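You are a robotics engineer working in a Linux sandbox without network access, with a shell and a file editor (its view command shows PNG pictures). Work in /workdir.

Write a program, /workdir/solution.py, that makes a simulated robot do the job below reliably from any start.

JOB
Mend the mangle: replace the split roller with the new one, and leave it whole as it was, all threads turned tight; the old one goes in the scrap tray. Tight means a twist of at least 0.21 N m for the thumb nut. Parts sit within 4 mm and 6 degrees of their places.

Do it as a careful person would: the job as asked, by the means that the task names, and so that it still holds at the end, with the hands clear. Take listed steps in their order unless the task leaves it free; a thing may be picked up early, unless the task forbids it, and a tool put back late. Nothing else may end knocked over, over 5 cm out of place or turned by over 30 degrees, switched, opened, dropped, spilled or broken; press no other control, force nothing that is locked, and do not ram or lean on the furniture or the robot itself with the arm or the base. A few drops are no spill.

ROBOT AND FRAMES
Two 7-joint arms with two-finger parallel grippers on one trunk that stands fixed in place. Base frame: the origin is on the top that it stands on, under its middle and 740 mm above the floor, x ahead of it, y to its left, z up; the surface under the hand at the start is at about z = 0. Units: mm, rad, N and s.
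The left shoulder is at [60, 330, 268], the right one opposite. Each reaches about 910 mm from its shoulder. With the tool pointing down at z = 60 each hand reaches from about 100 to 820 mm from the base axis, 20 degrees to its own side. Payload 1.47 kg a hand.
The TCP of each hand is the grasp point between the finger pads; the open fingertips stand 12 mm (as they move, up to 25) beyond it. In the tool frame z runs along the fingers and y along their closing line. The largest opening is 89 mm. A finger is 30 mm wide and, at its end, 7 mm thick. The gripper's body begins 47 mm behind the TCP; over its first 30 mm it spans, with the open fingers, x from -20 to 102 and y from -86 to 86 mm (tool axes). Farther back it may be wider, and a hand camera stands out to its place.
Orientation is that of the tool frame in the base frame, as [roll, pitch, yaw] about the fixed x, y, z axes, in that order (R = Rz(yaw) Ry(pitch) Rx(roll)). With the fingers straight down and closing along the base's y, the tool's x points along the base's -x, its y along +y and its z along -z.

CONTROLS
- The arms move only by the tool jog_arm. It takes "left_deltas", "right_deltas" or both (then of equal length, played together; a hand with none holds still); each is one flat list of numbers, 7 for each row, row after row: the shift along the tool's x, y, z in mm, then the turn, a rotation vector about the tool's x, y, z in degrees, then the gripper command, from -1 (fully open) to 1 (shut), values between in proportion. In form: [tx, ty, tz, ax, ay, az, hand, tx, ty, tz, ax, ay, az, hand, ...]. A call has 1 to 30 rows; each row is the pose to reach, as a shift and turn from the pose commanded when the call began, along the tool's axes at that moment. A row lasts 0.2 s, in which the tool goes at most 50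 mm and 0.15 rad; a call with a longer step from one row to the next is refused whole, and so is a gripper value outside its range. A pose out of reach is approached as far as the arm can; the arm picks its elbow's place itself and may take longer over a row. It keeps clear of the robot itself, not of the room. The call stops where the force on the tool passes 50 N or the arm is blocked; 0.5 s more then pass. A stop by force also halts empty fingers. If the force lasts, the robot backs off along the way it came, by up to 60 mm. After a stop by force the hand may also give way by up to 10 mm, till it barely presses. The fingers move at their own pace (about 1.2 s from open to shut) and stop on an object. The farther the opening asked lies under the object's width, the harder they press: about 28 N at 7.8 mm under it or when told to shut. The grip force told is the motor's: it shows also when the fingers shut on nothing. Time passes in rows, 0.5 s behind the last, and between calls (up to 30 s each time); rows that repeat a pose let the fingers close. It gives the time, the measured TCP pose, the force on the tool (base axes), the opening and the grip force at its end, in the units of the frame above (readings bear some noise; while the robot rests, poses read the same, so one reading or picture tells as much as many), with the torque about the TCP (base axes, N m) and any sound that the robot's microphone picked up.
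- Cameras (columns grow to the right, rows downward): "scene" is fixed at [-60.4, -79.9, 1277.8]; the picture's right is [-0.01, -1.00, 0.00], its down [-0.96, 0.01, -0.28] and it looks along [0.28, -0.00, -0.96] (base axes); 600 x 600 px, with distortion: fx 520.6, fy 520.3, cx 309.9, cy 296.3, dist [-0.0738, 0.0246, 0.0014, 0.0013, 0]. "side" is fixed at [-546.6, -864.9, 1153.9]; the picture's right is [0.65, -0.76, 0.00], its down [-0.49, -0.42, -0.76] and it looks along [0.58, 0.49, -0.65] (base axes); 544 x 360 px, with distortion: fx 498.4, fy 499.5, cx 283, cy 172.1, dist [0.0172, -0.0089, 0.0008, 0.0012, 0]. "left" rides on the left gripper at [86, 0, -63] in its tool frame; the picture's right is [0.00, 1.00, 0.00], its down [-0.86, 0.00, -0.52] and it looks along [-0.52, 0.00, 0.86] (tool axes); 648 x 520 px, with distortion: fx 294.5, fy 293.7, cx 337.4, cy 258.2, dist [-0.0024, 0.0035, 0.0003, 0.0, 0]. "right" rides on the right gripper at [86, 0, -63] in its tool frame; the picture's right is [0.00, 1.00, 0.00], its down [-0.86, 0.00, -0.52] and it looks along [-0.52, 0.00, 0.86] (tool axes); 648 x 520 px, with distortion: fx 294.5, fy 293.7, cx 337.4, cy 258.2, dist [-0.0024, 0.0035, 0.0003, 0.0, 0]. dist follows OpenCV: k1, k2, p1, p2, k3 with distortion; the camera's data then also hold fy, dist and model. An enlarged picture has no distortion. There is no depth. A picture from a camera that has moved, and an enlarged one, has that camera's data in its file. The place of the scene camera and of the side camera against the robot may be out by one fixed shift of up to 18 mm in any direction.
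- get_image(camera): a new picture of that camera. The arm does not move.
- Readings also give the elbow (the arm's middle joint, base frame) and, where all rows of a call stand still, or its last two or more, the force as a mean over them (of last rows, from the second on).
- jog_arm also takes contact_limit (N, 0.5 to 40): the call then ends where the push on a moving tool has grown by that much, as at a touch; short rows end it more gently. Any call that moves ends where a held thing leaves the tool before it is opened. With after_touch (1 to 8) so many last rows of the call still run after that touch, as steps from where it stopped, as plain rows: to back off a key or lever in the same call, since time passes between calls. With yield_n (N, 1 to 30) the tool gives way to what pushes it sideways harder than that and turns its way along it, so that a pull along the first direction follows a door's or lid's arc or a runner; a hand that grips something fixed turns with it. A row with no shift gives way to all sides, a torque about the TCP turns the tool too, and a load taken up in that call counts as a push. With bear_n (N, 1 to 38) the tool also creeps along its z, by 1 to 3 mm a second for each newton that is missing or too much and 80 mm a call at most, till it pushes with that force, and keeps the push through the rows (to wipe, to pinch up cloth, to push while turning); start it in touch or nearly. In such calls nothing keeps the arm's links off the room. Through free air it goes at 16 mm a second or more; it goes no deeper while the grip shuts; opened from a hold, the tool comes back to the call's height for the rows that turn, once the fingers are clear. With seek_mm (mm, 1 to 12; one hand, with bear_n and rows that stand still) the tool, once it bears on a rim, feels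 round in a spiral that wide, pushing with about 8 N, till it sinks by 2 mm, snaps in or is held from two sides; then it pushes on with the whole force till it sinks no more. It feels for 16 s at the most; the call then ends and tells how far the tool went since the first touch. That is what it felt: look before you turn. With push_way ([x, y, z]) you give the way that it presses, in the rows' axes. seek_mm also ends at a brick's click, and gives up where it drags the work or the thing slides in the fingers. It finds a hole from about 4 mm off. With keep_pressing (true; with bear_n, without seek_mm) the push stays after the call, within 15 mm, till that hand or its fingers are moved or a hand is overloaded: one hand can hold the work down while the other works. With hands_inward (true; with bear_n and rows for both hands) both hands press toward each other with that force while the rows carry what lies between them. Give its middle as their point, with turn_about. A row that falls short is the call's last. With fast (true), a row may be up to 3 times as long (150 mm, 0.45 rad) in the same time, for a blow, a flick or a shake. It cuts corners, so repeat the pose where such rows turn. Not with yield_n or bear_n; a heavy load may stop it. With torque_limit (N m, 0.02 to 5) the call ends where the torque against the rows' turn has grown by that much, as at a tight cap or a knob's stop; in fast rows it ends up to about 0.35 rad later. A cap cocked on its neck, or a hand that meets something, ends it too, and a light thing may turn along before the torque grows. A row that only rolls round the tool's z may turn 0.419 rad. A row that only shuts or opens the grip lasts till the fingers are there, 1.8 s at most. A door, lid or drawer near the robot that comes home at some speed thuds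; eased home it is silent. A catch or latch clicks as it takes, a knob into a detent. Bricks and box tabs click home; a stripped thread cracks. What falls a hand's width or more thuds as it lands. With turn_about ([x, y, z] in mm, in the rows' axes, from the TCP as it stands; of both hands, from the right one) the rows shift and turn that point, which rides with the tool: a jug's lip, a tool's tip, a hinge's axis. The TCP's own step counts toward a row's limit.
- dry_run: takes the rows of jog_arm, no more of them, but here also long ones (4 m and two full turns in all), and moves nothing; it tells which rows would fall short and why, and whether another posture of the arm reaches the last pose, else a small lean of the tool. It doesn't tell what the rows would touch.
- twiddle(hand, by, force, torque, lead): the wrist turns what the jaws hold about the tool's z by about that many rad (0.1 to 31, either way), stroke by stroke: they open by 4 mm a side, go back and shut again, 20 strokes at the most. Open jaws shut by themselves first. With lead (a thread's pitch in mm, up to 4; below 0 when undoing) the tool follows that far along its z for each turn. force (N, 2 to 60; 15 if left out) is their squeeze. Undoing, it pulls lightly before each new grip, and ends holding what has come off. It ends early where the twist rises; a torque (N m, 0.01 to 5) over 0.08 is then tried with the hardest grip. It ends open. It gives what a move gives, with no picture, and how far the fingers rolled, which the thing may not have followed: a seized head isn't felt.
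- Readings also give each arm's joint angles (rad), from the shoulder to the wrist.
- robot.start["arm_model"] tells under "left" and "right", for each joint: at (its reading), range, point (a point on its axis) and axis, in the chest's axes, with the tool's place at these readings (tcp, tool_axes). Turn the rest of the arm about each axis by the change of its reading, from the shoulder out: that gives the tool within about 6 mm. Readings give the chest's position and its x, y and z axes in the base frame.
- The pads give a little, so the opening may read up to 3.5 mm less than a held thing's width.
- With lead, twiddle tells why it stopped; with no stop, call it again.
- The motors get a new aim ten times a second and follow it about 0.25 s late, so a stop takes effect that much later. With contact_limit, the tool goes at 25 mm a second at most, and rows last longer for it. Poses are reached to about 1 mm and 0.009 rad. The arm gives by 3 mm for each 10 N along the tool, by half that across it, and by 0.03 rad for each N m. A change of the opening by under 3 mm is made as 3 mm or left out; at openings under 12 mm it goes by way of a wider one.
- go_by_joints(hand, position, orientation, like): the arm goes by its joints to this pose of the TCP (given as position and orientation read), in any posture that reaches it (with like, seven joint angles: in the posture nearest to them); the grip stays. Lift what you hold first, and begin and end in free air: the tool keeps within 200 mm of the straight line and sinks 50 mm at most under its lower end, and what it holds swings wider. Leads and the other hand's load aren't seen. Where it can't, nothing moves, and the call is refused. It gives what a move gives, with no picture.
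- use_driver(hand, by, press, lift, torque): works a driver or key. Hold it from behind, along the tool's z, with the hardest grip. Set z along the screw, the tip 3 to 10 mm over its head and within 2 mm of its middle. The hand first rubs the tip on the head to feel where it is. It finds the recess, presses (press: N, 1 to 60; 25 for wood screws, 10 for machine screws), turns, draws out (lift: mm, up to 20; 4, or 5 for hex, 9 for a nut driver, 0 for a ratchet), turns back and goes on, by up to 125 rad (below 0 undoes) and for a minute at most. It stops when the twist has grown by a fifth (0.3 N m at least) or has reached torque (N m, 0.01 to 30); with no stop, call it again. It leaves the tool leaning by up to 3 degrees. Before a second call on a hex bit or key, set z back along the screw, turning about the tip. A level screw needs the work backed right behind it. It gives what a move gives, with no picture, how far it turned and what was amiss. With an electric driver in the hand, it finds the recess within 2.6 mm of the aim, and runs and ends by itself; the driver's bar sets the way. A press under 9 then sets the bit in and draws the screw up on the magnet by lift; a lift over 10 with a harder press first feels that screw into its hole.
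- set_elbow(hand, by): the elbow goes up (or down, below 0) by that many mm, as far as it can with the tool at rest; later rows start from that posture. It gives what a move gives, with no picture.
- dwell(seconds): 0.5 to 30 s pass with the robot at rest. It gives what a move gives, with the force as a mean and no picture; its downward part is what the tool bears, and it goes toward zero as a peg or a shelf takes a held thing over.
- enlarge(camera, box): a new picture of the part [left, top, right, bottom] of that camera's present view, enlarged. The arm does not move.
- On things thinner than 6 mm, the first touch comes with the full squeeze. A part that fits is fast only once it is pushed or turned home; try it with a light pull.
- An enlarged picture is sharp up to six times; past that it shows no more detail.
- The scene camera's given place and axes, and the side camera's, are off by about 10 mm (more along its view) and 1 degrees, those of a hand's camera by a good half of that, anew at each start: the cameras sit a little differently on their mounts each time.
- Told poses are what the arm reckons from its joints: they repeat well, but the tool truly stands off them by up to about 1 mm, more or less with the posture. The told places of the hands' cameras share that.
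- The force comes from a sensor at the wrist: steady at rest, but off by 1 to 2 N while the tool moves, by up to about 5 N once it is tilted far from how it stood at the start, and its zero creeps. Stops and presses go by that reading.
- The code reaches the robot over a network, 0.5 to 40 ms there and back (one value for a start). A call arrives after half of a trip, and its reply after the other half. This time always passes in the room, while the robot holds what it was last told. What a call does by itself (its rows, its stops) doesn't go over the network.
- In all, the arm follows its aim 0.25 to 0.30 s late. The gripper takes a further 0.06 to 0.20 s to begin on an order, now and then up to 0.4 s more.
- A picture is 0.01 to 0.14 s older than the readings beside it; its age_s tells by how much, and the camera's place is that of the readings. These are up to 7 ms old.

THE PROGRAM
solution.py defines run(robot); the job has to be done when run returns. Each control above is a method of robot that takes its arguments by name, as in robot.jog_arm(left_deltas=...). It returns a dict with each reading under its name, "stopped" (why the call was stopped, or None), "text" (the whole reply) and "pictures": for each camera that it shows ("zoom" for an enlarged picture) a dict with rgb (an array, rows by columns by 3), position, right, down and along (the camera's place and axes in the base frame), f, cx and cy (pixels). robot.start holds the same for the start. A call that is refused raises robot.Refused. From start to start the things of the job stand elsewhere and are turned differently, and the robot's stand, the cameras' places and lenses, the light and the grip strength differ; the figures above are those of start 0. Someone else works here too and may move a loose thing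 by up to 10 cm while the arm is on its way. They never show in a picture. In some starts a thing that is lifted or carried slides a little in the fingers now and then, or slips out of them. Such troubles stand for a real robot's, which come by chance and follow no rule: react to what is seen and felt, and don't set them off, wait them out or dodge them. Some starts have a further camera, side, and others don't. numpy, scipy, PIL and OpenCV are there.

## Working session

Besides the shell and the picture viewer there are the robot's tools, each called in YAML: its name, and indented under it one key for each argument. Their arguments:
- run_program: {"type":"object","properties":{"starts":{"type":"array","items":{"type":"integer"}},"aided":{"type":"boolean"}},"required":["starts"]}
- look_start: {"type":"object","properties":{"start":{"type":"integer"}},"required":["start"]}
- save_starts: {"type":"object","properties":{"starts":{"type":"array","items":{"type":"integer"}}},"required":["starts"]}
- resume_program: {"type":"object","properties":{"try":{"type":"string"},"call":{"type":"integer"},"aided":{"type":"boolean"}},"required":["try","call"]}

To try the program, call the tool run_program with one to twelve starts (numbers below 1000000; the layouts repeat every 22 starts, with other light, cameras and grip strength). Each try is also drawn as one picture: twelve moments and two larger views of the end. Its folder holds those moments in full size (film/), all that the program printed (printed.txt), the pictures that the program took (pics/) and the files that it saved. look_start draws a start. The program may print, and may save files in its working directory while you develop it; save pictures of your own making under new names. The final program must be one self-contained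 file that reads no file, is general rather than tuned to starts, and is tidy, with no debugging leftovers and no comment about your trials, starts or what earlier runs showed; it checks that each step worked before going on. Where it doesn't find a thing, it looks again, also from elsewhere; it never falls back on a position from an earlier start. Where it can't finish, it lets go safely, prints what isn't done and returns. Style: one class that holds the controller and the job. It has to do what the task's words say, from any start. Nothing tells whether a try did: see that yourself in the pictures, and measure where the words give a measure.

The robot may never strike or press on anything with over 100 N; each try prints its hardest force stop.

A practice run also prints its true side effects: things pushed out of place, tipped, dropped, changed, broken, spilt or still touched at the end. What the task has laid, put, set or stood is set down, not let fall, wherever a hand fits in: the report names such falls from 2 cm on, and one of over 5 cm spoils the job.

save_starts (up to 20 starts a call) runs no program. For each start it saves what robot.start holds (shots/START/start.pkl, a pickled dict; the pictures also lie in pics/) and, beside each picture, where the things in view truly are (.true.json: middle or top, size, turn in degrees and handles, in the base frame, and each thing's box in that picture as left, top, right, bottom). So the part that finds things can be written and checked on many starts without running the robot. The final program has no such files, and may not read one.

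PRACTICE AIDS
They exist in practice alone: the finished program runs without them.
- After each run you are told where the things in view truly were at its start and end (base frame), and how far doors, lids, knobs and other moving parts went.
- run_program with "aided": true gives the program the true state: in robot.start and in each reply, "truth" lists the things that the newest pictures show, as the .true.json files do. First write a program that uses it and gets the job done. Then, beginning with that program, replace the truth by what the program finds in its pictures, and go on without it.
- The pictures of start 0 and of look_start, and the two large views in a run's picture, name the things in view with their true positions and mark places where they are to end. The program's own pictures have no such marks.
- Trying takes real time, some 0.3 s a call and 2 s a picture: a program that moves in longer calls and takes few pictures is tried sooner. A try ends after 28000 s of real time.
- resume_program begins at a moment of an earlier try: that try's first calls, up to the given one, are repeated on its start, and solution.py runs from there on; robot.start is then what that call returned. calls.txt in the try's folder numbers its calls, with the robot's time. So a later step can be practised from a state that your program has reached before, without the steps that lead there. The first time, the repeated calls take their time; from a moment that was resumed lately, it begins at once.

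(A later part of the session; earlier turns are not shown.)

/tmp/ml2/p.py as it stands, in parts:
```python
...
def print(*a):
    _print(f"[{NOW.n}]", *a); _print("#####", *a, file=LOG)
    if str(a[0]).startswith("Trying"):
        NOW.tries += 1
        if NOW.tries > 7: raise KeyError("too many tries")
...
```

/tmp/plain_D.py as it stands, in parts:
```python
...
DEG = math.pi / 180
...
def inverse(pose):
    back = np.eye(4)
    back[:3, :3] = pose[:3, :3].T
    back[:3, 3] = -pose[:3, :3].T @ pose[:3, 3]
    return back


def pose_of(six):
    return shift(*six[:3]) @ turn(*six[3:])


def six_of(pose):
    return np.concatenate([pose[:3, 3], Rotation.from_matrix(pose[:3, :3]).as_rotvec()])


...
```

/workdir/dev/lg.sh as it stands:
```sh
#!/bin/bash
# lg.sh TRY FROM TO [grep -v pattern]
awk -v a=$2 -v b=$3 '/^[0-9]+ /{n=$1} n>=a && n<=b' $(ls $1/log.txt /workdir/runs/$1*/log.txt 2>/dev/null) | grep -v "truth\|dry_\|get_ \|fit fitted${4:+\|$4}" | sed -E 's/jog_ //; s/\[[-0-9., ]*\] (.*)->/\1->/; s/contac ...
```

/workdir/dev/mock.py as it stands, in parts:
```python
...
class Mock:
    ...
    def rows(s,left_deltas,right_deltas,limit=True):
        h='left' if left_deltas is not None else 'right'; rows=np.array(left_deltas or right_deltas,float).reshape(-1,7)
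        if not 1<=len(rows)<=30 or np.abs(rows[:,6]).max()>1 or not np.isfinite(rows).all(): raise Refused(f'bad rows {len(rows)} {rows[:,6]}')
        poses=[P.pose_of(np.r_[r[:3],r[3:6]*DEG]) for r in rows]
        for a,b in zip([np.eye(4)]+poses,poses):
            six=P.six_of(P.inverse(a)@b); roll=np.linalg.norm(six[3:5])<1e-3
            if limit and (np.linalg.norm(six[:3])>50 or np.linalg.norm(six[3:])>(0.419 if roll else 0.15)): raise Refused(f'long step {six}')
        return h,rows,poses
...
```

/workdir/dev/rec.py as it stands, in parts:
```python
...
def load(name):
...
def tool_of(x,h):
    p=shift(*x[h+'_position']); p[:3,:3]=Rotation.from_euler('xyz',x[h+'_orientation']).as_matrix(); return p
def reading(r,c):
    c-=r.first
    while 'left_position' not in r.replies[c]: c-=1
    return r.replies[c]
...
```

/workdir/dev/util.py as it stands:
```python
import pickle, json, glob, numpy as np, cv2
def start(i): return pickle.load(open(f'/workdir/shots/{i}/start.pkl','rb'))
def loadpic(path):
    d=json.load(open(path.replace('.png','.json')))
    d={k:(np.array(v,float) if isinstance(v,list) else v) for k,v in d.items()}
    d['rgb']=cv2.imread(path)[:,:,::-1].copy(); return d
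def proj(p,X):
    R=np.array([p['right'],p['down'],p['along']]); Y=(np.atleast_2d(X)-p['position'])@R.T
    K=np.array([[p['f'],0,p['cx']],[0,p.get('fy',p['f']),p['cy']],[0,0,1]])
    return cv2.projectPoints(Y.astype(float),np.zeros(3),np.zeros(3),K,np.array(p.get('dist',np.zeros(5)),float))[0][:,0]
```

```bash
cd /workdir; W=190 dev/lg.sh 017_start6 276 366 "measure_load\|rise>move\|feel_in>move\|fit measure_mangle"; python3 dev/rec.py 017_start6 1.0 2 255:BLOCK 264:FRAME
```

```text
276 t569 L feel_in>lower 21r {'cl': 8} -> [509.8,-35.5,198.2] (0.4 0.8 109.6) F[-0.5,-2.4,0.4] T[0.0,0.07,0.07] w29.1 STOP 18
277 t571 L feel_in>lower 8r {'cl': 8} -> [509.8,-35.5,198.2] (0.4 1.1 109.6) F[-0.5,-2.6,0.1] T[0.01,0.04,0.08] w29.1 STOP 6 
283 t580 L feel_in>lower 27r {'cl': 4} -> [508.2,-35.2,247.8] (0.2 0.9 109.6) F[0.7,-2.4,-1.2] T[-0.14,0.01,0.05] w29.1 STOP 8 
284 t585 L feel_in>lower 23r {'cl': 8} -> [508.9,-35.7,198.6] (-0.1 1.3 109.7) F[2.5,-2.7,-1.0] T[-0.03,0.04,0.03] w29.1 STOP 23
285 t587 L feel_in>lower 8r {'cl': 8} -> [509.6,-35.5,190.9] (-0.3 1.0 109.7) F[2.7,-3.5,3.4] T[-0.05,0.0,0.04] w29.1 
287 t589 L draw_out>move 1r -> [509.6,-35.6,191.0] (-0.2 0.8 109.7) F[2.7,-3.6,-0.4] T[-0.03,-0.01,0.05] w29.1 
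293 t598 L feel_in>lower 28r {'cl': 4} -> [507.9,-34.3,251.6] (0.3 1.3 109.6) F[1.6,-3.1,-0.6] T[-0.13,0.07,0.01] w29.1 STOP 8 
294 t603 L feel_in>lower 24r {'cl': 8} -> [509.4,-35.4,198.3] (-0.0 1.6 109.6) F[1.2,-0.8,0.2] T[0.01,0.06,0.03] w29.1 STOP 23
295 t605 L feel_in>lower 8r {'cl': 8} -> [509.4,-35.1,190.8] (-0.0 1.6 109.6) F[-0.5,1.0,3.9] T[0.02,0.07,0.05] w29.1 
301 t617 L feel_in>lower 27r {'cl': 4} -> [509.0,-35.6,198.5] (0.0 1.0 109.6) F[0.8,-1.6,-1.3] T[-0.01,0.03,0.03] w29.1 STOP 22
302 t620 L feel_in>lower 8r {'cl': 8} -> [509.4,-35.4,191.0] (-0.2 1.2 109.6) F[2.2,-2.1,2.6] T[-0.02,0.03,0.05] w29.1 
305 t626 L carry>go 3r -> [509.0,-34.8,311.8] (0.3 0.6 109.6) F[0.61,-0.06,-0.68] T[0.0,0.11,0.02] w29.1 
 mangle (396.0 -75.8 -0.0 | -0.0 -0.0 19.6) seen (395.8 -76.1 -0.1 | -0.1 0.1 19.6) mount [-1.74 -3.57 0.45] [-0.25 -0.29 0.35]
309 t631 L feel_in>lower 27r {'cl': 4} -> [509.1,-35.0,235.6] (0.3 1.1 109.6) F[0.6,-1.2,-1.1] T[-0.05,0.03,0.03] w29.1 STOP 12
310 t635 L feel_in>lower 19r {'cl': 8} -> [509.7,-35.4,190.8] (0.1 1.3 109.6) F[1.7,-3.4,1.7] T[-0.01,0.05,0.08] w29.1 
316 t644 L feel_in>lower 28r {'cl': 4} -> [510.0,-33.4,251.8] (0.4 1.3 109.7) F[0.6,-3.0,0.2] T[-0.04,0.03,0.01] w29.1 STOP 8 
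317 t649 L feel_in>lower 25r {'cl': 8} -> [509.6,-35.4,197.7] (0.3 1.1 109.6) F[-0.1,-1.1,0.3] T[-0.02,-0.02,0.05] w29.1 STOP 24
318 t651 L feel_in>lower 7r {'cl': 8} -> [509.7,-35.1,196.3] (0.2 1.1 109.6) F[1.3,-1.4,-2.5] T[-0.02,0.0,0.06] w29.1 STOP 5 
324 t661 L feel_in>lower 27r {'cl': 4} -> [508.4,-35.6,223.2] (0.3 1.1 109.6) F[2.6,-0.7,-1.9] T[-0.02,0.0,0.04] w29.1 STOP 15
325 t664 L feel_in>lower 16r {'cl': 8} -> [508.3,-35.8,198.8] (0.1 0.9 109.7) F[3.2,-0.7,-1.3] T[0.01,-0.04,0.03] w29.1 STOP 14
326 t666 L feel_in>lower 8r {'cl': 8} -> [508.3,-35.8,198.7] (0.0 1.0 109.7) F[3.6,-0.5,-0.3] T[-0.02,-0.09,0.01] w29.1 STOP 5 
##### Trying again: the first bearing block won't go into its seat.
330 t672 L bring>back_off 3r -> [508.3,-36.3,385.6] (0.3 0.9 109.7) F[0.3,0.0,-0.8] T[-0.01,0.02,0.02] w29.1 
331 t675 L carry>go 13r -> [566.8,325.4,117.0] (0.4 0.7 139.3) F[0.5,-0.3,-1.1] T[0.02,0.07,0.01] w29.1 
333 t676 L set_down>move 3r -> [568.9,324.0,73.2] (0.1 0.3 139.6) F[0.5,-0.4,-0.8] T[0.03,0.04,0.03] w29.1 
334 t679 L set_down>lower 11r {'cl': 3} -> [568.2,324.6,60.3] (0.1 0.4 139.7) F[0.5,-0.5,0.0] T[0.06,-0.03,0.01] w29.1 STOP 9 
335 t680 L let_go>grip 1r -> [568.2,324.6,60.3] (0.1 0.4 139.7) F[0.13,-0.48,0.18] T[0.07,-0.02,0.01] w40.9 
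336 t681 L let_go>move 3r -> [567.9,324.3,139.9] (0.1 0.4 139.7) F[0.4,-0.1,0.1] T[0.0,0.05,0.02] w40.9 
337 t682 L approach>go 3r -> [568.1,323.5,136.4] (0.2 -0.1 139.7) F[0.4,-0.2,0.3] T[0.02,0.04,0.02] w40.9 
 find first bearing block True 150 [338] (567.5 324.6 -0.0 | 0.0 -0.0 49.2) was (568.0 324.0 0.0 | 0.0 0.0 49.6) shares [0.84,0.83,0.67]
340 t684 L take>move 2r -> [567.8,324.5,102.4] (0.2 -0.1 139.0) F[0.2,-0.5,0.5] T[0.06,0.03,0.02] w40.9 
341 t686 L take>move 10r {'cl': 5} -> [568.1,324.8,55.9] (0.1 -0.1 139.0) F[0.7,-0.6,0.5] T[0.07,0.1,0.02] w40.9 
 find first bearing block True 150 [342] (567.7 324.0 -0.0 | 0.0 -0.0 49.4) was (567.5 324.6 -0.0 | 0.0 -0.0 49.2) shares [0.82,0.54,0.32]
343 t688 L take>grip 1r -> [568.2,324.7,56.2] (0.1 0.0 139.0) F[0.56,-0.65,0.65] T[0.09,0.07,0.03] w29.1 
345 t692 L carry>go 12r -> [508.1,-35.5,309.6] (-0.2 0.2 109.7) F[0.2,-0.5,-1.1] T[0.05,0.01,0.02] w29.1 
 mangle (396.0 -75.8 -0.0 | -0.0 -0.0 19.6) seen (395.9 -76.1 -0.1 | -0.1 0.1 19.5) mount [-1.75 -3.56 0.45] [-0.25 -0.29 0.35]
349 t701 L feel_in>lower 28r {'cl': 4} -> [509.6,-35.2,190.8] (0.0 0.2 109.5) F[0.6,-0.5,0.3] T[0.06,0.04,0.01] w29.1 STOP 28
350 t702 L let_go>grip 1r -> [509.6,-35.2,190.7] (0.0 0.2 109.5) F[0.53,-0.47,0.11] T[0.06,0.06,0.02] w40.9 
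351 t703 L let_go>move 3r -> [509.0,-34.6,270.6] (0.0 0.2 109.6) F[0.5,-0.4,0.1] T[0.06,0.06,0.02] w40.9 
 mangle (396.0 -75.9 -0.0 | -0.0 -0.0 19.6) seen (396.0 -76.3 0.1 | -0.3 0.0 19.7) mount [-1.76 -3.49 0.44] [-0.24 -0.29 0.35]
 fit sits BLOCK [352] (508.7 -35.1 134.2 | -0.3 -0.0 19.6) moved [-0.08 0.16 0.07] [-0.01 -0.02 -0.12] share 0.84 n 124
 fit sits BLOCK [352] (510.1 -36.4 132.8 | -1.0 -1.1 18.7) moved [ 0.8 -1.55 -1.25] [-0.77 -1.16 -1.02] share 0.80 n 123
##### Done: put back the first bearing block.
353 t707 L approach>go 15r -> [432.0,272.3,110.9] (-0.1 0.1 19.5) F[0.3,-0.2,0.1] T[0.02,0.03,0.01] w26.7 
 find leaf spring True 150 [354] (377.0 251.6 -0.0 | -0.0 -0.0 19.7) was (376.0 252.0 0.0 | 0.0 0.0 19.7) shares [0.85,0.45]
356 t708 L take>move 3r -> [376.8,251.8,68.5] (-0.0 0.1 19.6) F[0.4,-0.3,0.5] T[0.04,0.05,0.02] w26.7 
357 t710 L take>move 8r {'cl': 5} -> [377.0,251.6,31.3] (-0.0 0.1 19.5) F[0.3,-0.2,0.3] T[0.03,0.02,0.02] w26.7 
 find leaf spring True 150 [358] (376.5 251.4 -0.0 | 0.0 -0.0 19.8) was (377.0 251.6 -0.0 | -0.0 -0.0 19.7) shares [0.87,0.4]
359 t712 L take>grip 1r -> [377.0,251.7,31.4] (-0.0 0.0 19.6) F[0.39,-0.28,0.58] T[0.05,-0.09,0.0] w14.9 
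361 t715 L carry>go 10r -> [412.7,121.0,249.2] (0.1 0.0 19.6) F[0.6,-0.5,0.1] T[0.04,0.06,0.01] w0.0 STOP 6 (left hand): the held thing left the tool; the commanded pose is now the measured 
##### Trying again: the leaf spring has slipped out of the fingers.
362 t717 L back_off>grip 1r -> [412.8,120.9,249.3] (-0.0 0.0 19.6) F[0.52,-0.43,0.34] T[0.06,0.06,0.01] w26.7 
364 t718 L bring>back_off 3r -> [412.3,120.5,323.7] (-0.0 0.0 19.6) F[0.4,-0.4,0.3] T[0.04,0.04,0.01] w26.7 
365 t720 L look_at>go 6r -> [569.1,121.1,339.4] (-0.1 -0.1 -0.1) F[0.4,-0.4,0.5] T[0.04,0.04,0.02] w26.7 
 find leaf spring False 260 [366] was (412.7 121.0 0.0 | 0.0 0.0 19.6) shares [0.54,0.46,0.45]
```

View /workdir/pics/m.png

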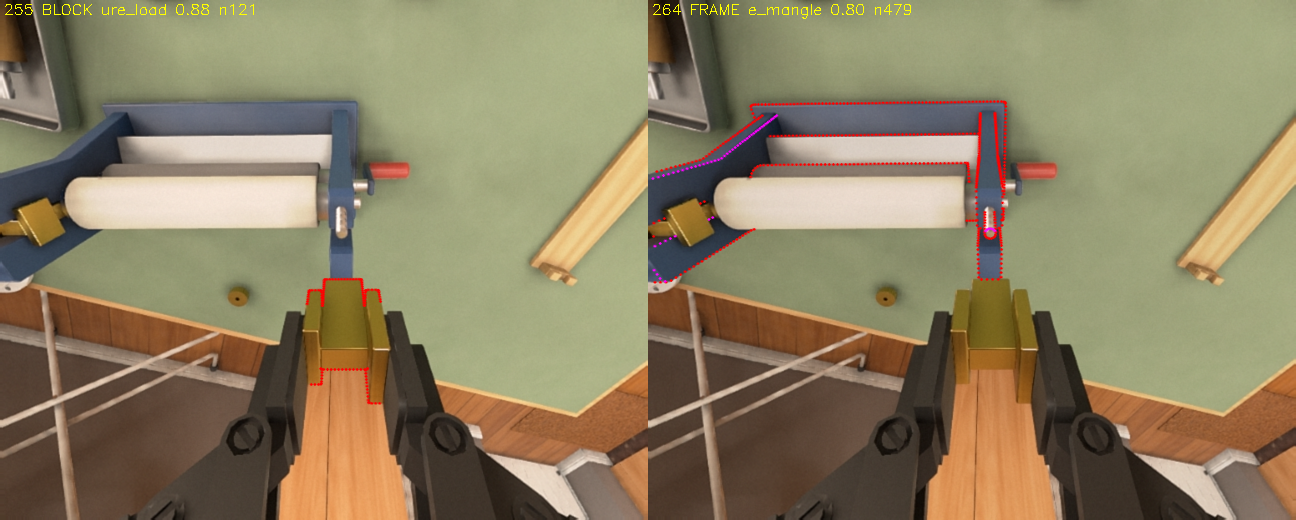

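```bash
cd /workdir; cat > /tmp/a.py <<'E'
import sys; sys.path.insert(0,'/workdir/dev')
from rec import *
r=load('017_start6')
for c in range(253,352):
    x=r.replies[c]
    if x.get('name')=='jog_arm' and 'contact_limit' in x['kw']:
        st=pickle.loads(r.states[c-1]); aim=st['aims']['left']; rows=np.array(x['kw']['left_deltas']).reshape(-1,7)
        held=[t for t in st['things'] if t['hand']=='left']
        end=aim@pose_of(np.r_[rows[-1,:3],rows[-1,3:6]*DEG])
        print(c,'aim',aim[:3,3],'end',end[:3,3],'n',len(rows),'->',x['left_position'],x['left_force'],x.get('left_mean force'),(x['stopped'] or '')[:90], 'held',held[0]['held'][:3,3] if held else '')
for f in r.fits:
    if f['who']=='measure_load' and 250<f['n']<350:
        T=tool_of(reading(r,f['n']),'left'); print(f['n'],six_of(inverse(T)@f['pose'])[:3],'%.2f'%f['share'])
E
python3 /tmp/a.py | cut -c1-230; W=190 dev/lg.sh 017_start6 150 236 "measure_load\|rise>move\|feel_in>move\|fit measure_mangle\|take>\|approach\|find\|look_at" | head -70
```

```text
258 aim [509.09 -34.86 261.42] end [509.3  -34.79 187.1 ] n 27 -> [509.6, -35.6, 232.9] [1.0, -2.3, -0.3] None stopped in row 13 (left hand): the force on the tool changed by as much as was asked; the  held [-0.09  0.01 56.74]
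259 aim [509.6 -35.6 232.9] end [509.6 -35.6 187.1] n 19 -> [509.6, -35.6, 198.0] [0.3, -1.3, 1.2] None stopped in row 16 (left hand): the force on the tool changed by as much as was asked; the  held [-0.09  0.01 56.74]
260 aim [509.6 -35.6 198. ] end [509.6 -35.6 187.1] n 8 -> [509.6, -35.6, 197.9] [0.1, -0.7, 1.4] None stopped in row 6 (left hand): the force on the tool changed by as much as was asked; the c held [-0.09  0.01 56.74]
261 aim [509.6 -35.6 197.9] end [509.6  -35.6  263.74] n 14 -> [509.4, -34.5, 263.6] [0.6, -0.3, -1.0] None  held [-0.09  0.01 56.74]
267 aim [508.85 -34.08 262.08] end [508.99 -34.17 187.46] n 28 -> [509.2, -35.2, 246.4] [1.1, -2.4, -1.2] None stopped in row 9 (left hand): the force on the tool changed by as much as was asked; the c held [-0.32 -0.06 57.05]
268 aim [509.2 -35.2 246.4] end [509.2  -35.2  187.46] n 22 -> [509.8, -35.6, 197.8] [1.8, -4.3, -1.0] None stopped in row 21 (left hand): the force on the tool changed by as much as was asked; the  held [-0.32 -0.06 57.05]
269 aim [509.8 -35.6 197.8] end [509.8  -35.6  187.46] n 7 -> [509.7, -35.7, 197.8] [1.9, -4.5, -1.1] None stopped in row 5 (left hand): the force on the tool changed by as much as was asked; the c held [-0.32 -0.06 57.05]
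270 aim [509.7 -35.7 197.8] end [509.7  -35.7  264.04] n 14 -> [509.0, -33.5, 263.9] [0.6, -0.1, -0.8] None  held [-0.32 -0.06 57.05]
275 aim [509.84 -33.41 262.21] end [510.08 -33.52 187.56] n 28 -> [510.1, -34.5, 237.7] [0.5, -2.0, -1.0] None stopped in row 11 (left hand): the force on the tool changed by as much as was asked; the  held [-0.43 -0.06 57.15]
276 aim [510.1 -34.5 237.7] end [510.1  -34.5  187.56] n 21 -> [509.8, -35.5, 198.2] [-0.5, -2.4, 0.4] None stopped in row 18 (left hand): the force on the tool changed by as much as was asked; the  held [-0.43 -0.06 57.15]
277 aim [509.8 -35.5 198.2] end [509.8  -35.5  187.56] n 8 -> [509.8, -35.5, 198.2] [-0.5, -2.6, 0.1] None stopped in row 6 (left hand): the force on the tool changed by as much as was asked; the c held [-0.43 -0.06 57.15]
278 aim [509.8 -35.5 198.2] end [509.8  -35.5  264.13] n 14 -> [510.4, -32.8, 263.8] [0.6, 0.2, -0.7] None  held [-0.43 -0.06 57.15]
283 aim [507.89 -33.97 262.  ] end [507.78 -34.22 187.61] n 27 -> [508.2, -35.2, 247.8] [0.7, -2.4, -1.2] None stopped in row 8 (left hand): the force on the tool changed by as much as was asked; the c held [-0.4  -0.07 57.21]
284 aim [508.2 -35.2 247.8] end [508.2  -35.2  187.61] n 23 -> [508.9, -35.7, 198.6] [2.5, -2.7, -1.0] None stopped in row 23 (left hand): the force on the tool changed by as much as was asked; the  held [-0.4  -0.07 57.21]
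285 aim [508.9 -35.7 198.6] end [508.9  -35.7  187.61] n 8 -> [509.6, -35.5, 190.9] [2.7, -3.5, 3.4] None  held [-0.4  -0.07 57.21]
286 aim [509.09 -35.65 188.51] end [509.09 -35.65 261.8 ] n 15 -> [509.6, -35.6, 191.0] [3.6, -2.8, -1.0] None stopped in row 3 (left hand): the force on the tool changed by as much as was asked; the c held [-0.4  -0.07 57.21]
288 aim [510.06 -35.96 190.25] end [510.06 -35.96 263.45] n 15 -> [509.3, -34.4, 262.8] [0.3, -0.2, -1.0] None  held [-0.4  -0.07 57.21]
293 aim [508.43 -32.44 262.24] end [508.45 -32.57 187.66] n 28 -> [507.9, -34.3, 251.6] [1.6, -3.1, -0.6] None stopped in row 8 (left hand): the force on the tool changed by as much as was asked; the c held [-0.42 -0.05 57.26]
294 aim [507.9 -34.3 251.6] end [507.9  -34.3  187.66] n 24 -> [509.4, -35.4, 198.3] [1.2, -0.8, 0.2] None stopped in row 23 (left hand): the force on the tool changed by as much as was asked; the  held [-0.42 -0.05 57.26]
295 aim [509.4 -35.4 198.3] end [509.4  -35.4  187.66] n 8 -> [509.4, -35.1, 190.8] [-0.5, 1.0, 3.9] None  held [-0.42 -0.05 57.26]
296 aim [509.4  -35.32 188.51] end [509.4  -35.32 261.93] n 15 -> [509.1, -35.6, 261.2] [0.6, 0.0, -1.0] None  held [-0.42 -0.05 57.26]
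301 aim [509.06 -34.63 261.91] end [509.26 -34.75 187.68] n 27 -> [509.0, -35.6, 198.5] [0.8, -1.6, -1.3] None stopped in row 22 (left hand): the force on the tool changed by as much as was asked; the  held [-0.39 -0.08 57.28]
302 aim [509.  -35.6 198.5] end [509.   -35.6  187.68] n 8 -> [509.4, -35.4, 191.0] [2.2, -2.1, 2.6] None  held [-0.39 -0.08 57.28]
303 aim [509.11 -35.55 188.58] end [509.11 -35.55 261.84] n 15 -> [509.5, -34.4, 261.6] [0.5, -0.4, -0.7] None  held [-0.39 -0.08 57.28]
309 aim [508.74 -34.21 261.99] end [508.76 -34.22 187.65] n 27 -> [509.1, -35.0, 235.6] [0.6, -1.2, -1.1] None stopped in row 12 (left hand): the force on the tool changed by as much as was asked; the  held [-0.49 -0.06 57.36]
310 aim [509.1 -35.  235.6] end [509.1  -35.   187.65] n 19 -> [509.7, -35.4, 190.8] [1.7, -3.4, 1.7] None  held [-0.49 -0.06 57.36]
311 aim [509.31 -35.14 188.74] end [509.31 -35.14 262.27] n 15 -> [508.3, -34.6, 262.3] [0.3, 0.0, -0.9] None  held [-0.49 -0.06 57.36]
316 aim [509.86 -32.43 262.34] end [510.  -32.4 187.7] n 28 -> [510.0, -33.4, 251.8] [0.6, -3.0, 0.2] None stopped in row 8 (left hand): the force on the tool changed by as much as was asked; the c held [-0.54 -0.02 57.41]
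317 aim [510.  -33.4 251.8] end [510.  -33.4 187.7] n 25 -> [509.6, -35.4, 197.7] [-0.1, -1.1, 0.3] None stopped in row 24 (left hand): the force on the tool changed by as much as was asked; the  held [-0.54 -0.02 57.41]
318 aim [509.6 -35.4 197.7] end [509.6 -35.4 187.7] n 7 -> [509.7, -35.1, 196.3] [1.3, -1.4, -2.5] None stopped in row 5 (left hand): the force on the tool changed by as much as was asked; the c held [-0.54 -0.02 57.41]
319 aim [509.7 -35.1 196.3] end [509.7  -35.1  264.39] n 14 -> [509.8, -34.7, 266.5] [0.7, -0.2, -1.1] None  held [-0.54 -0.02 57.41]
324 aim [507.63 -35.96 262.12] end [507.48 -35.94 187.63] n 27 -> [508.4, -35.6, 223.2] [2.6, -0.7, -1.9] None stopped in row 15 (left hand): the force on the tool changed by as much as was asked; the  held [-0.41 -0.08 57.34]
325 aim [508.4 -35.6 223.2] end [508.4  -35.6  187.63] n 16 -> [508.3, -35.8, 198.8] [3.2, -0.7, -1.3] None stopped in row 14 (left hand): the force on the tool changed by as much as was asked; the  held [-0.41 -0.08 57.34]
326 aim [508.3 -35.8 198.8] end [508.3  -35.8  187.63] n 8 -> [508.3, -35.8, 198.7] [3.6, -0.5, -0.3] None stopped in row 5 (left hand): the force on the tool changed by as much as was asked; the c held [-0.41 -0.08 57.34]
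327 aim [508.3 -35.8 198.7] end [508.3  -35.8  264.32] n 14 -> [507.7, -35.9, 264.5] [0.2, 0.0, -1.4] None  held [-0.41 -0.08 57.34]
334 aim [568.39 324.22  72.95] end [568.14 324.33  54.82] n 11 -> [568.2, 324.6, 60.3] [0.5, -0.5, 0.0] None stopped in row 9 (left hand): the force on the tool changed by as much as was asked; the c held [ 0.3  -0.13 60.82]
341 aim [567.61 324.59 102.13] end [567.52 324.63  56.  ] n 10 -> [568.1, 324.8, 55.9] [0.7, -0.6, 0.5] None  held 
349 aim [509.25 -35.13 261.49] end [509.12 -35.14 186.67] n 28 -> [509.6, -35.2, 190.8] [0.6, -0.5, 0.3] None stopped in row 28 (left hand): the force on the tool changed by as much as was asked; the  held [-0.27 -0.17 56.4 ]
255 [-0.09  0.01 56.74] 0.84
255 [-0.38  0.05 57.41] 0.88
264 [-0.32 -0.06 57.05] 0.89
264 [-0.39 -0.05 57.45] 0.88
272 [-0.43 -0.06 57.15] 0.88
272 [-0.41 -0.04 57.43] 0.88
280 [-0.4  -0.07 57.21] 0.88
280 [-0.37 -0.06 57.44] 0.87
290 [-0.42 -0.05 57.26] 0.89
290 [-0.4  -0.04 57.47] 0.88
298 [-0.39 -0.08 57.28] 0.89
298 [-0.36 -0.08 57.46] 0.90
306 [-0.49 -0.06 57.36] 0.90
306 [-0.53 -0.04 57.53] 0.90
313 [-0.54 -0.02 57.41] 0.87
313 [-0.55 -0.02 57.52] 0.88
321 [-0.41 -0.08 57.34] 0.89
321 [-0.35 -0.06 57.35] 0.89
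332 [ 1.94 -0.2  58.49] 0.68
332 [ 0.3  -0.13 60.82] 0.89
346 [-0.27 -0.17 56.4 ] 0.85
346 [-0.45 -0.13 57.09] 0.91
151 t341 L carry>go 11r -> [310.2,98.8,168.7] (0.0 0.1 95.5) F[0.4,0.1,-5.3] T[-0.02,0.07,0.02] w43.7 
153 t344 L set_down>move 10r -> [144.3,56.2,80.1] (-0.1 0.1 96.4) F[-0.1,-0.2,-4.9] T[0.01,0.0,0.02] w43.7 
154 t348 L set_down>lower 19r {'cl': 3} -> [145.0,57.5,45.1] (-0.1 0.1 96.4) F[0.2,-0.2,-5.4] T[0.02,0.03,0.02] w43.7 STOP 16
155 t349 L let_go>grip 1r -> [145.1,57.0,44.7] (-0.1 0.1 96.4) F[0.19,-0.19,-0.79] T[0.03,0.03,0.02] w56.4 
156 t350 L let_go>move 3r -> [145.1,57.6,125.1] (-0.2 0.3 96.4) F[0.6,-0.2,0.3] T[0.0,0.07,0.02] w56.4 
##### Done: scrap the split roller.
166 t369 L carry>go 8r -> [707.4,-21.8,95.6] (-0.1 -48.0 -70.5) F[-0.1,-0.2,-4.6] T[0.17,0.05,0.03] w43.7 
168 t370 L set_down>move 3r -> [707.3,-23.0,48.5] (0.3 -48.2 -70.7) F[0.2,0.1,-4.4] T[0.17,0.07,0.01] w43.7 
169 t373 L set_down>lower 11r {'cl': 3} -> [706.9,-22.5,35.6] (0.2 -48.1 -70.7) F[-0.3,-0.1,-1.9] T[0.28,0.07,-0.03] w43.7 STOP 10
170 t374 L let_go>grip 1r -> [707.0,-22.6,35.7] (0.2 -48.2 -70.7) F[-0.22,-0.17,0.02] T[0.09,-0.01,0.05] w56.4 
171 t375 L let_go>move 3r -> [706.3,-22.6,114.9] (0.1 -48.0 -70.6) F[0.1,-0.5,0.4] T[0.1,0.02,0.03] w56.4 
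172 t380 cpu2.5 L go>go_round 9r -> [517.1,82.6,370.1] (0.3 -48.2 -70.7) F[0.0,-0.2,0.5] T[0.06,0.0,0.02] w56.4 
173 t383 L go_b go>go_round -> [496.9,48.2,370.5] (8.4 -11.9 -72.2) F[0.0,0.1,0.3] T[-0.01,0.0,0.01] w56.4 
174 t387 L go>go_round 12r -> [713.5,-92.0,125.2] (8.1 -11.7 -71.9) F[0.2,0.0,0.7] T[0.01,0.04,0.01] w56.4 
182 t397 L carry>go 14r -> [569.7,-114.2,220.7] (4.7 -12.1 -111.7) F[0.3,-0.1,0.6] T[0.03,0.04,0.0] w0.0 STOP 6 (left hand): the held thing left the tool; the commanded pose is now the measu
##### Trying again: the new roller has slipped out of the fingers.
183 t399 L back_off>grip 1r -> [569.0,-113.8,220.3] (4.7 -12.1 -111.6) F[0.31,-0.12,0.71] T[0.01,0.03,0.01] w56.1 
185 t400 L bring>back_off 3r -> [563.6,-111.5,294.5] (4.7 -12.1 -111.6) F[0.3,-0.4,0.4] T[0.07,0.02,0.01] w56.1 
196 t422 L carry>go 13r -> [453.7,-134.7,288.1] (-0.0 -0.1 19.7) F[0.5,0.0,-5.3] T[-0.01,0.06,0.01] w43.7 
 mangle (395.6 -76.0 -0.0 | -0.0 0.0 19.6) seen (396.0 -75.7 -0.2 | 0.2 -0.2 19.5) mount [-1.62 -3.69 0.67] [-0.28 -0.32 0.34]
200 t427 L feel_in>lower 30r {'cl': 4} -> [396.9,-76.8,221.1] (0.3 -0.4 19.3) F[0.2,-0.1,-5.0] T[0.02,0.03,0.01] w43.7 STOP 4 
201 t430 L feel_in>lower 30r {'cl': 8} -> [397.0,-76.2,196.1] (0.1 -0.2 19.5) F[0.1,-0.1,-5.2] T[-0.03,0.1,0.02] w43.7 STOP 11
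202 t432 L feel_in>lower 22r {'cl': 8} -> [396.9,-76.4,192.4] (0.1 -0.3 19.6) F[-0.3,0.5,-4.6] T[0.0,0.07,-0.03] w43.7 STOP 6 
203 t433 L feel_in>lower 21r {'cl': 8} -> [396.9,-76.4,192.4] (0.1 -0.3 19.6) F[-0.3,0.3,-4.8] T[0.04,-0.03,0.11] w43.7 STOP 3 
206 t440 L carry>go 4r -> [455.6,-134.4,289.2] (0.1 -0.3 19.6) F[0.51,-0.04,-4.89] T[-0.03,0.02,0.01] w43.7 
 mangle (395.6 -76.0 -0.0 | -0.0 0.0 19.6) seen (395.9 -75.8 0.3 | 0.1 -0.1 19.6) mount [-1.64 -3.7 0.66] [-0.28 -0.31 0.35]
210 t446 L feel_in>lower 30r {'cl': 4} -> [396.9,-76.1,199.4] (0.1 0.1 19.5) F[0.3,-0.1,-5.0] T[0.02,0.08,0.05] w43.7 STOP 11
211 t451 L feel_in>lower 23r {'cl': 8} -> [396.9,-75.9,141.6] (0.1 0.2 19.5) F[0.5,-0.1,-4.6] T[0.02,0.01,0.01] w43.7 STOP 23
212 t452 L let_go>grip 1r -> [397.0,-76.2,141.7] (0.1 0.1 19.5) F[0.29,-0.04,-0.86] T[0.0,0.02,0.01] w56.1 
213 t454 L let_go>move 3r -> [396.6,-76.2,221.0] (0.1 0.1 19.6) F[-0.1,0.0,0.2] T[0.0,-0.02,0.02] w56.1 
 mangle (395.6 -76.0 -0.0 | -0.0 0.0 19.6) seen (396.1 -75.6 -0.5 | 0.0 -0.2 19.6) mount [-1.65 -3.69 0.57] [-0.29 -0.31 0.36]
 fit sits ROLLER [214] (396.3 -76.0 128.3 | 0.0 -0.1 19.6) moved [ 0.57 -0.46 0.22] [-0. 0.07 -0.08] share 0.72 n 170
 fit sits ROLLER [214] (396.4 -76.0 128.3 | -0.1 -0.1 19.5) moved [ 0.58 -0.47 0.24] [-0.07 0.11 -0.08] share 0.72 n 170
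##### Done: put in the new roller.
223 t470 L carry>go 17r -> [281.4,-116.5,309.1] (0.2 -0.1 -70.6) F[0.6,0.0,-0.9] T[-0.02,0.07,0.03] w29.1 
 mangle (395.7 -76.0 -0.0 | -0.0 -0.0 19.6) seen (396.3 -75.9 0.1 | -0.0 -0.1 19.5) mount [-1.6 -3.71 0.56] [-0.3 -0.31 0.36]
227 t479 L feel_in>lower 27r {'cl': 4} -> [283.0,-116.5,191.1] (0.2 -0.1 -70.6) F[0.2,0.2,0.6] T[-0.01,0.03,0.02] w29.1 STOP 27
228 t480 L let_go>grip 1r -> [283.0,-116.5,191.1] (0.2 -0.1 -70.6) F[0.27,0.05,0.47] T[0.0,0.01,0.02] w40.9 
229 t481 L let_go>move 3r -> [282.9,-116.5,270.3] (0.2 -0.1 -70.6) F[0.6,-0.3,-0.1] T[0.05,0.09,0.02] w40.9 
 mangle (395.8 -76.0 -0.0 | -0.0 -0.0 19.6) seen (396.3 -75.4 -0.7 | 0.1 -0.1 19.5) mount [-1.55 -3.67 0.52] [-0.28 -0.31 0.38]
 fit sits BLOCK [230] (282.8 -115.6 133.1 | -0.1 0.1 -160.0) moved [ 0.13 -0.21 -0.06] [-0. 0.01 0.48] share 0.90 n 126
 fit sits BLOCK [230] (282.8 -115.5 132.6 | 0.1 0.2 -159.9) moved [ 0.09 -0.36 -0.49] [0.16 0.11 0.56] share 0.90 n 125
##### Done: put back the second bearing block.
```

```bash
cd /workdir; grep -n "left the tool" runs/*/log.txt | cut -c1-250; W=170 dev/lg.sh 017_start6 108 140 "measure_load\|fit measure_mangle\|mangle (" | head -50;  W=170 dev/lg.sh 017_start6 175 192 "measure_load\|fit measure_mangle\|mangle (" | head -50; ls runs/017_start6 runs/017_start6/film; tail -5 runs/017_start6/calls.txt
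```

```text
runs/017_start2/log.txt:229:148 t320 L jog_ go>go_round 6r [13.2, -5.8, -234.9, 0.0, 0.0, 0.0]  -> [356.6, 461.7, 333.6] (0.0 -3.1 -177.0) F[-0.1, -0.4, -0.5] T[0.05, -0.01, 0.0] w6.5 STOP 4 (left hand): the held thing left the tool; the commanded po
runs/017_start6/log.txt:165:109 t270 L jog_ carry>go 12r [319.3, 176.8, 193.1, -0.2, 0.1, -0.2]  -> [567.4, 324.2, 115.1] (0.3 0.0 109.5) F[0.1, 0.0, 0.2] T[0.01, 0.0, 0.02] w0.0 STOP 12 (left hand): the held thing left the tool; the commanded pose i
runs/017_start6/log.txt:277:182 t397 L jog_ carry>go 14r [61.6, 312.2, -230.4, -25.2, 5.6, 86.3]  -> [569.7, -114.2, 220.7] (4.7 -12.1 -111.7) F[0.3, -0.1, 0.6] T[0.03, 0.04, 0.0] w0.0 STOP 6 (left hand): the held thing left the tool; the commanded p
runs/017_start6/log.txt:561:361 t715 L jog_ carry>go 10r [-57.3, 239.4, -193.7, -0.0, 0.0, 0.0]  -> [412.7, 121.0, 249.2] (0.1 0.0 19.6) F[0.6, -0.5, 0.1] T[0.04, 0.06, 0.01] w0.0 STOP 6 (left hand): the held thing left the tool; the commanded pose i
108 t267 L rise>move 2r -> [508.8,-35.7,309.9] (0.3 0.0 109.5) F[0.0,0.0,-0.8] T[-0.01,0.0,0.02] w29.1 
109 t270 L carry>go 12r -> [567.4,324.2,115.1] (0.3 0.0 109.5) F[0.1,0.0,0.2] T[0.01,0.0,0.02] w0.0 STOP 12 (left hand): the held thing left the tool; the commanded pose 
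##### Trying again: the first bearing block has slipped out of the fingers.
110 t272 L back_off>grip 1r -> [567.5,323.9,115.3] (0.3 0.0 109.5) F[0.09,-0.11,0.32] T[0.01,0.02,0.02] w41.2 
112 t273 L bring>back_off 3r -> [567.9,324.5,189.7] (0.2 0.0 109.5) F[-0.3,0.2,0.0] T[-0.03,-0.03,0.02] w41.2 
113 t275 L approach>go 4r -> [567.2,324.5,136.0] (0.1 0.0 109.5) F[0.2,0.0,0.8] T[-0.01,0.03,0.02] w41.2 
 find first bearing block True 150 [114] (592.1 304.9 14.6 | -20.4 90.0 0.0) was (567.2 324.1 0.0 | 0.0 0.0 19.5) shares [0.78,0.7,0.69]
115 t281 cpu2.7 L approach>go 16r -> [616.7,313.9,113.3] (0.1 -24.9 20.2) F[0.1,0.5,0.4] T[-0.09,0.03,-0.01] w41.2 
 find first bearing block True 150 [116] (591.8 305.2 14.6 | -20.3 90.0 0.0) was (592.1 304.9 14.6 | -20.4 90.0 0.0) shares [0.81,0.79,0.78]
118 t283 L take>move 2r -> [616.8,314.3,78.7] (0.1 -24.9 20.3) F[-0.1,-0.1,1.0] T[0.0,0.04,0.03] w41.2 
119 t286 L take>move 10r {'cl': 5} -> [616.6,314.6,33.0] (0.2 -24.9 20.3) F[0.2,0.0,0.4] T[-0.02,0.05,0.02] w41.2 
 find first bearing block True 150 [120] (591.4 305.1 14.6 | -20.4 90.0 0.0) was (591.8 305.2 14.6 | -20.3 90.0 0.0) shares [0.63,0.62,0.61]
121 t289 cpu1.3 L take>grip 1r -> [616.4,314.6,32.9] (0.1 -24.9 20.3) F[0.19,-0.09,0.58] T[-0.03,0.03,0.02] w30.1 
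122 t290 L rise>move 4r -> [615.8,314.6,91.8] (0.1 -24.8 20.3) F[0.0,0.0,-0.9] T[-0.02,0.01,0.01] w30.1 
123 t293 L carry>go 10r -> [573.5,350.1,92.7] (-0.2 -25.0 79.9) F[0.2,-0.3,-1.0] T[0.0,0.02,0.04] w30.1 
125 t294 L set_down>move 3r -> [572.9,349.9,46.2] (-0.3 -25.0 79.9) F[0.2,-0.1,-0.8] T[-0.03,0.02,0.02] w30.1 
126 t296 L set_down>lower 11r {'cl': 3} -> [573.3,350.8,32.7] (-0.2 -25.0 79.9) F[-0.1,-0.2,0.2] T[0.01,0.03,0.02] w30.1 STOP 9 
127 t298 L let_go>grip 1r -> [573.3,350.8,32.7] (-0.2 -25.0 79.9) F[0.09,-0.17,0.2] T[-0.01,0.01,0.03] w41.2 
128 t299 L let_go>move 3r -> [572.7,350.5,112.5] (0.1 -24.6 79.5) F[0.1,-0.4,0.2] T[0.03,0.02,0.03] w41.2 
##### Done: take off the first bearing block.
129 t304 L approach>go 24r -> [282.7,-115.5,271.5] (-0.0 0.0 -70.5) F[0.3,-0.1,0.3] T[0.01,0.04,0.02] w41.2 
132 t305 L take>move 2r -> [282.3,-115.8,236.3] (-0.1 0.0 -70.5) F[0.3,-0.3,0.5] T[0.04,0.05,0.01] w41.2 
133 t308 L take>move 10r {'cl': 5} -> [283.0,-115.5,190.1] (-0.1 0.0 -70.5) F[0.2,0.1,0.5] T[-0.02,0.03,0.01] w41.2 
134 t309 L take>grip 1r -> [282.9,-115.5,190.2] (-0.1 0.0 -70.5) F[-0.04,0.06,0.63] T[-0.01,0.01,0.02] w29.1 
135 t313 L rise>move 15r {'cl': 9.3} -> [283.0,-115.4,263.1] (-0.1 0.0 -70.5) F[0.2,0.2,-1.0] T[-0.03,0.02,0.01] w29.1 
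136 t314 L rise>move 2r -> [282.6,-115.1,309.9] (-0.1 0.0 -70.4) F[0.2,0.2,-1.2] T[-0.03,0.02,0.02] w29.1 
137 t318 L carry>go 17r -> [327.7,323.8,115.2] (-0.1 0.1 -10.5) F[-0.2,0.0,-0.8] T[0.01,-0.04,0.02] w29.1 
139 t319 L set_down>move 3r -> [327.9,324.2,67.3] (-0.1 0.1 -10.5) F[0.2,0.0,-0.8] T[0.01,0.02,0.02] w29.1 
140 t322 L set_down>lower 12r {'cl': 3} -> [328.9,323.5,55.5] (-0.1 0.1 -10.5) F[0.2,-0.1,0.3] T[0.03,0.01,0.02] w29.1 STOP 10
 find new roller True 150 [175] (712.1 -35.7 22.1 | -0.0 0.6 109.4) was (712.0 -36.0 22.0 | 0.0 0.0 109.6) shares [0.81,0.44]
177 t388 L take>move 3r -> [705.5,-36.7,83.7] (8.0 -12.7 -72.3) F[0.0,-0.1,0.3] T[0.02,0.01,0.02] w56.4 
178 t391 L take>move 10r {'cl': 5} -> [711.4,-34.1,36.2] (8.1 -12.7 -72.3) F[0.4,0.0,0.6] T[0.0,0.06,0.02] w56.4 
 find new roller True 150 [179] (711.8 -35.1 21.9 | -0.0 0.2 109.4) was (712.1 -35.7 22.1 | -0.0 0.6 109.4) shares [0.97,0.62,0.07]
180 t393 L take>grip 1r -> [710.3,-34.9,36.7] (7.8 -12.7 -72.3) F[-0.54,-1.23,0.88] T[0.04,0.1,0.0] w43.7 
181 t395 L rise>move 3r -> [710.6,-34.2,96.6] (7.8 -12.6 -72.3) F[0.1,-0.1,-4.8] T[0.02,0.04,0.01] w43.7 
182 t397 L carry>go 14r -> [569.7,-114.2,220.7] (4.7 -12.1 -111.7) F[0.3,-0.1,0.6] T[0.03,0.04,0.0] w0.0 STOP 6 (left hand): the held thing left the tool; the commanded p
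##### Trying again: the new roller has slipped out of the fingers.
183 t399 L back_off>grip 1r -> [569.0,-113.8,220.3] (4.7 -12.1 -111.6) F[0.31,-0.12,0.71] T[0.01,0.03,0.01] w56.1 
185 t400 L bring>back_off 3r -> [563.6,-111.5,294.5] (4.7 -12.1 -111.6) F[0.3,-0.4,0.4] T[0.07,0.02,0.01] w56.1 
186 t410 cpu3.6 L approach>go 27r -> [562.9,-134.5,113.4] (-0.1 0.0 69.4) F[0.2,-0.1,0.5] T[0.01,0.01,0.03] w56.1 
 find new roller True 150 [187] (618.5 -91.5 23.2 | -0.0 0.3 83.2) was (569.7 -117.4 22.0 | 0.0 0.0 69.3) shares [0.99,0.82,0.48]
188 t412 L approach>go 4r -> [618.5,-91.1,114.5] (0.0 0.2 83.3) F[-0.1,-0.2,0.3] T[0.03,-0.02,0.02] w56.1 
 find new roller True 150 [189] (618.0 -91.9 22.2 | -0.0 -0.4 83.3) was (618.5 -91.5 23.2 | -0.0 0.3 83.2) shares [0.92,0.78,0.63]
191 t413 L take>move 2r -> [617.6,-92.3,82.2] (-0.0 -0.4 83.2) F[-0.1,-0.1,0.1] T[0.01,-0.01,0.02] w56.1 
192 t416 L take>move 10r {'cl': 5} -> [617.9,-91.8,34.2] (-0.0 -0.4 83.2) F[0.4,0.1,0.2] T[-0.02,0.05,0.03] w56.1 
runs/017_start6:
calls.txt
film
film.png
log.txt
pics
printed.txt
record.pkl
solution.py

runs/017_start6/film:
00_0s.png
01_30s.png
02_79s.png
03_110s.png
04_146s.png
05_197s.png
06_266s.png
07_331s.png
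08_412s.png
09_514s.png
10_669s.png
11_805s.png
411 802.1 s jog_arm
412 802.1 s dry_run
413 803.6 s jog_arm
414 803.6 s get_image
415 805.0 s jog_arm
```

```bash
cd /workdir; W=200 dev/lg.sh 017_start6 365 415 | grep -v "take>\|back_off" | head -40; python3 dev/rec.py 017_start6 1.0 2 366:X 368:X 370:X 372:X
```

```text
365 t720 L look_at>go 6r -> [569.1,121.1,339.4] (-0.1 -0.1 -0.1) F[0.4,-0.4,0.5] T[0.04,0.04,0.02] w26.7 
 find leaf spring False 260 [366] was (412.7 121.0 0.0 | 0.0 0.0 19.6) shares [0.54,0.46,0.45]
367 t724 L look_at>go 17r -> [334.1,-14.0,341.0] (0.0 0.1 -120.1) F[0.5,-0.4,0.7] T[0.04,0.05,0.01] w26.7 
 find leaf spring False 260 [366,368] was (412.7 121.0 0.0 | 0.0 0.0 19.6) shares [0.55,0.54,0.48]
369 t731 L look_at>go 30r -> [335.1,256.5,339.4] (0.1 -0.1 120.0) F[0.3,-0.2,0.1] T[0.02,0.02,0.02] w26.7 
370 t732 L look_at>go 1r -> [334.6,255.3,340.6] (0.1 -0.1 119.8) F[0.4,-0.1,0.4] T[0.0,0.03,0.03] w26.7 
 find leaf spring False 260 [366,368,371] was (412.7 121.0 0.0 | 0.0 0.0 19.6) shares [0.54,0.49,0.42]
372 t739 L look_at>go 30r -> [278.5,-57.6,430.0] (0.1 0.2 -113.1) F[0.4,-0.3,0.2] T[0.03,0.04,0.02] w26.7 
373 t741 L look_at>go 6r -> [238.7,-104.9,430.4] (0.0 0.0 -149.9) F[0.5,-0.4,0.3] T[0.05,0.05,0.01] w26.7 
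 find leaf spring False None [368,371,374] was (412.7 121.0 0.0 | 0.0 0.0 19.6) shares [0.5,0.42,0.35]
375 t748 cpu0.6 L look_at>go 30r -> [330.0,-170.5,430.0] (-0.1 0.2 90.1) F[0.3,0.2,0.7] T[-0.03,0.04,0.02] w26.7 
376 t749 L look_at>go 1r -> [330.0,-170.6,429.6] (-0.1 0.1 90.0) F[0.3,-0.2,0.3] T[0.01,0.02,0.01] w26.7 
 find leaf spring False None [371,374,377] was (412.7 121.0 0.0 | 0.0 0.0 19.6) shares [0.48,0.43,0.35]
378 t756 cpu0.6 L look_at>go 30r -> [148.6,275.5,430.5] (0.2 -0.1 -150.2) F[0.3,0.0,0.4] T[-0.01,0.01,0.02] w26.7 
379 t756 L look_at>go 1r -> [148.9,275.3,430.6] (0.1 -0.2 -150.0) F[0.4,-0.1,0.3] T[0.0,0.03,0.01] w26.7 
 find leaf spring False None [374,377,380] was (412.7 121.0 0.0 | 0.0 0.0 19.6) shares [0.48,0.38,0.35]
381 t761 cpu0.6 L look_at>go 17r -> [149.6,209.7,430.4] (-0.0 -0.1 90.0) F[0.4,-0.4,0.3] T[0.05,0.04,0.02] w26.7 
 find leaf spring True None [377,380,382] (197.4 60.6 -0.0 | 0.0 0.0 95.1) was (412.7 121.0 0.0 | 0.0 0.0 19.6) shares [0.56,0.52,0.38]
383 t763 cpu0.7 L go>go_round 2r -> [192.2,153.5,429.2] (0.1 -0.3 90.0) F[0.3,-0.4,0.5] T[0.02,0.0,0.02] w26.7 
384 t769 L go_b go>go_round -> [192.0,120.6,370.3] (-0.2 -0.1 95.3) F[0.3,-0.3,0.4] T[0.04,0.03,0.02] w26.7 
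385 t771 L go>go_round 7r -> [191.3,120.0,110.5] (0.2 0.1 95.2) F[0.4,-0.2,0.2] T[0.01,0.03,0.01] w26.7 
 find leaf spring False 150 [386] was (197.4 60.6 -0.0 | 0.0 0.0 95.1) shares [0.47,0.46,0.37]
387 t774 L look_at>go 8r -> [197.4,215.9,339.5] (0.2 0.1 89.7) F[0.6,-0.2,0.3] T[0.02,0.07,0.02] w26.7 
 find leaf spring True 260 [388] (200.1 64.3 -0.0 | 0.0 0.0 96.4) was (197.4 60.6 -0.0 | 0.0 0.0 95.1) shares [0.68,0.61,0.56]
389 t776 L approach>go 8r -> [193.1,124.2,111.8] (0.1 -0.2 96.2) F[0.3,-0.2,0.5] T[0.01,0.02,0.02] w26.7 
 find leaf spring False 150 [390] was (200.1 64.3 -0.0 | 0.0 0.0 96.4) shares [0.37,0.36,0.32]
391 t779 L look_at>go 8r -> [200.3,219.8,339.5] (-0.0 0.2 89.8) F[0.2,0.0,0.2] T[-0.02,0.01,0.01] w26.7 
 find leaf spring True 260 [392] (165.9 69.6 0.0 | 0.0 0.0 95.3) was (200.1 64.3 -0.0 | 0.0 0.0 96.4) shares [0.73,0.59,0.57]
393 t781 L look_at>go 3r -> [166.6,226.4,340.0] (-0.1 0.2 89.7) F[0.5,-0.3,0.8] T[0.03,0.07,0.02] w26.7 
 find leaf spring False 260 [394] was (165.9 69.6 0.0 | 0.0 0.0 95.3) shares [0.56,0.46,0.39]
395 t785 L look_at>go 17r -> [301.4,-8.0,339.9] (-0.2 0.1 -30.2) F[0.4,-0.2,0.4] T[0.01,0.02,0.02] w26.7 
 find leaf spring True 260 [394,396] (154.1 68.0 0.0 | 0.0 0.0 97.5) was (165.9 69.6 0.0 | 0.0 0.0 95.3) shares [0.62,0.55,0.47]
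##### Trying again: no hand gets to the leaf spring.
397 t787 cpu0.5 L look_at>go 3r -> [288.7,-10.2,340.1] (-0.2 0.1 -30.1) F[0.4,-0.3,0.2] T[0.02,0.02,0.01] w26.7 
 find leaf spring True 260 [398] (90.4 25.9 0.0 | 0.0 -0.0 95.1) was (154.1 68.0 0.0 | 0.0 0.0 97.5) shares [0.66,0.59,0.51]
399 t788 L look_at>go 4r -> [225.1,-51.8,340.2] (-0.2 0.1 -30.1) F[0.12,-0.4,0.25] T[-0.01,0.04,0.02] w26.7 
 find leaf spring True 260 [400] (85.6 88.1 -0.0 | 0.0 -0.0 95.2) was (90.4 25.9 0.0 | 0.0 -0.0 95.1) shares [0.72,0.65,0.44]
401 t790 L go>go_round 1r -> [224.8,-52.5,370.3] (-0.2 0.0 -30.2) F[0.6,-0.2,0.6] T[0.01,0.06,0.01] w26.7 
402 t794 L go_b go>go_round -> [84.5,111.1,369.4] (0.1 0.0 95.2) F[0.2,-0.1,0.2] T[0.0,0.0,0.02] w26.7 
403 t796 L go>go_round 8r -> [79.9,148.6,111.6] (0.1 -0.1 95.2) F[0.3,-0.3,0.1] T[0.03,0.02,0.02] w26.7 Traceback (most recent call last):
  File "/workdir/dev/rec.py", line 41, in <module>
    else: ims.append(cv2.resize(loadpic([v for k,v in r.files.items() if k[0]==int(c)][0])['rgb'],None,fx=scale,fy=scale))
                                        ~~~~~~~~~~~~~~~~~~~~~~~~~~~~~~~~~~~~~~~~~~~~~~^^^
IndexError: list index out of range
```

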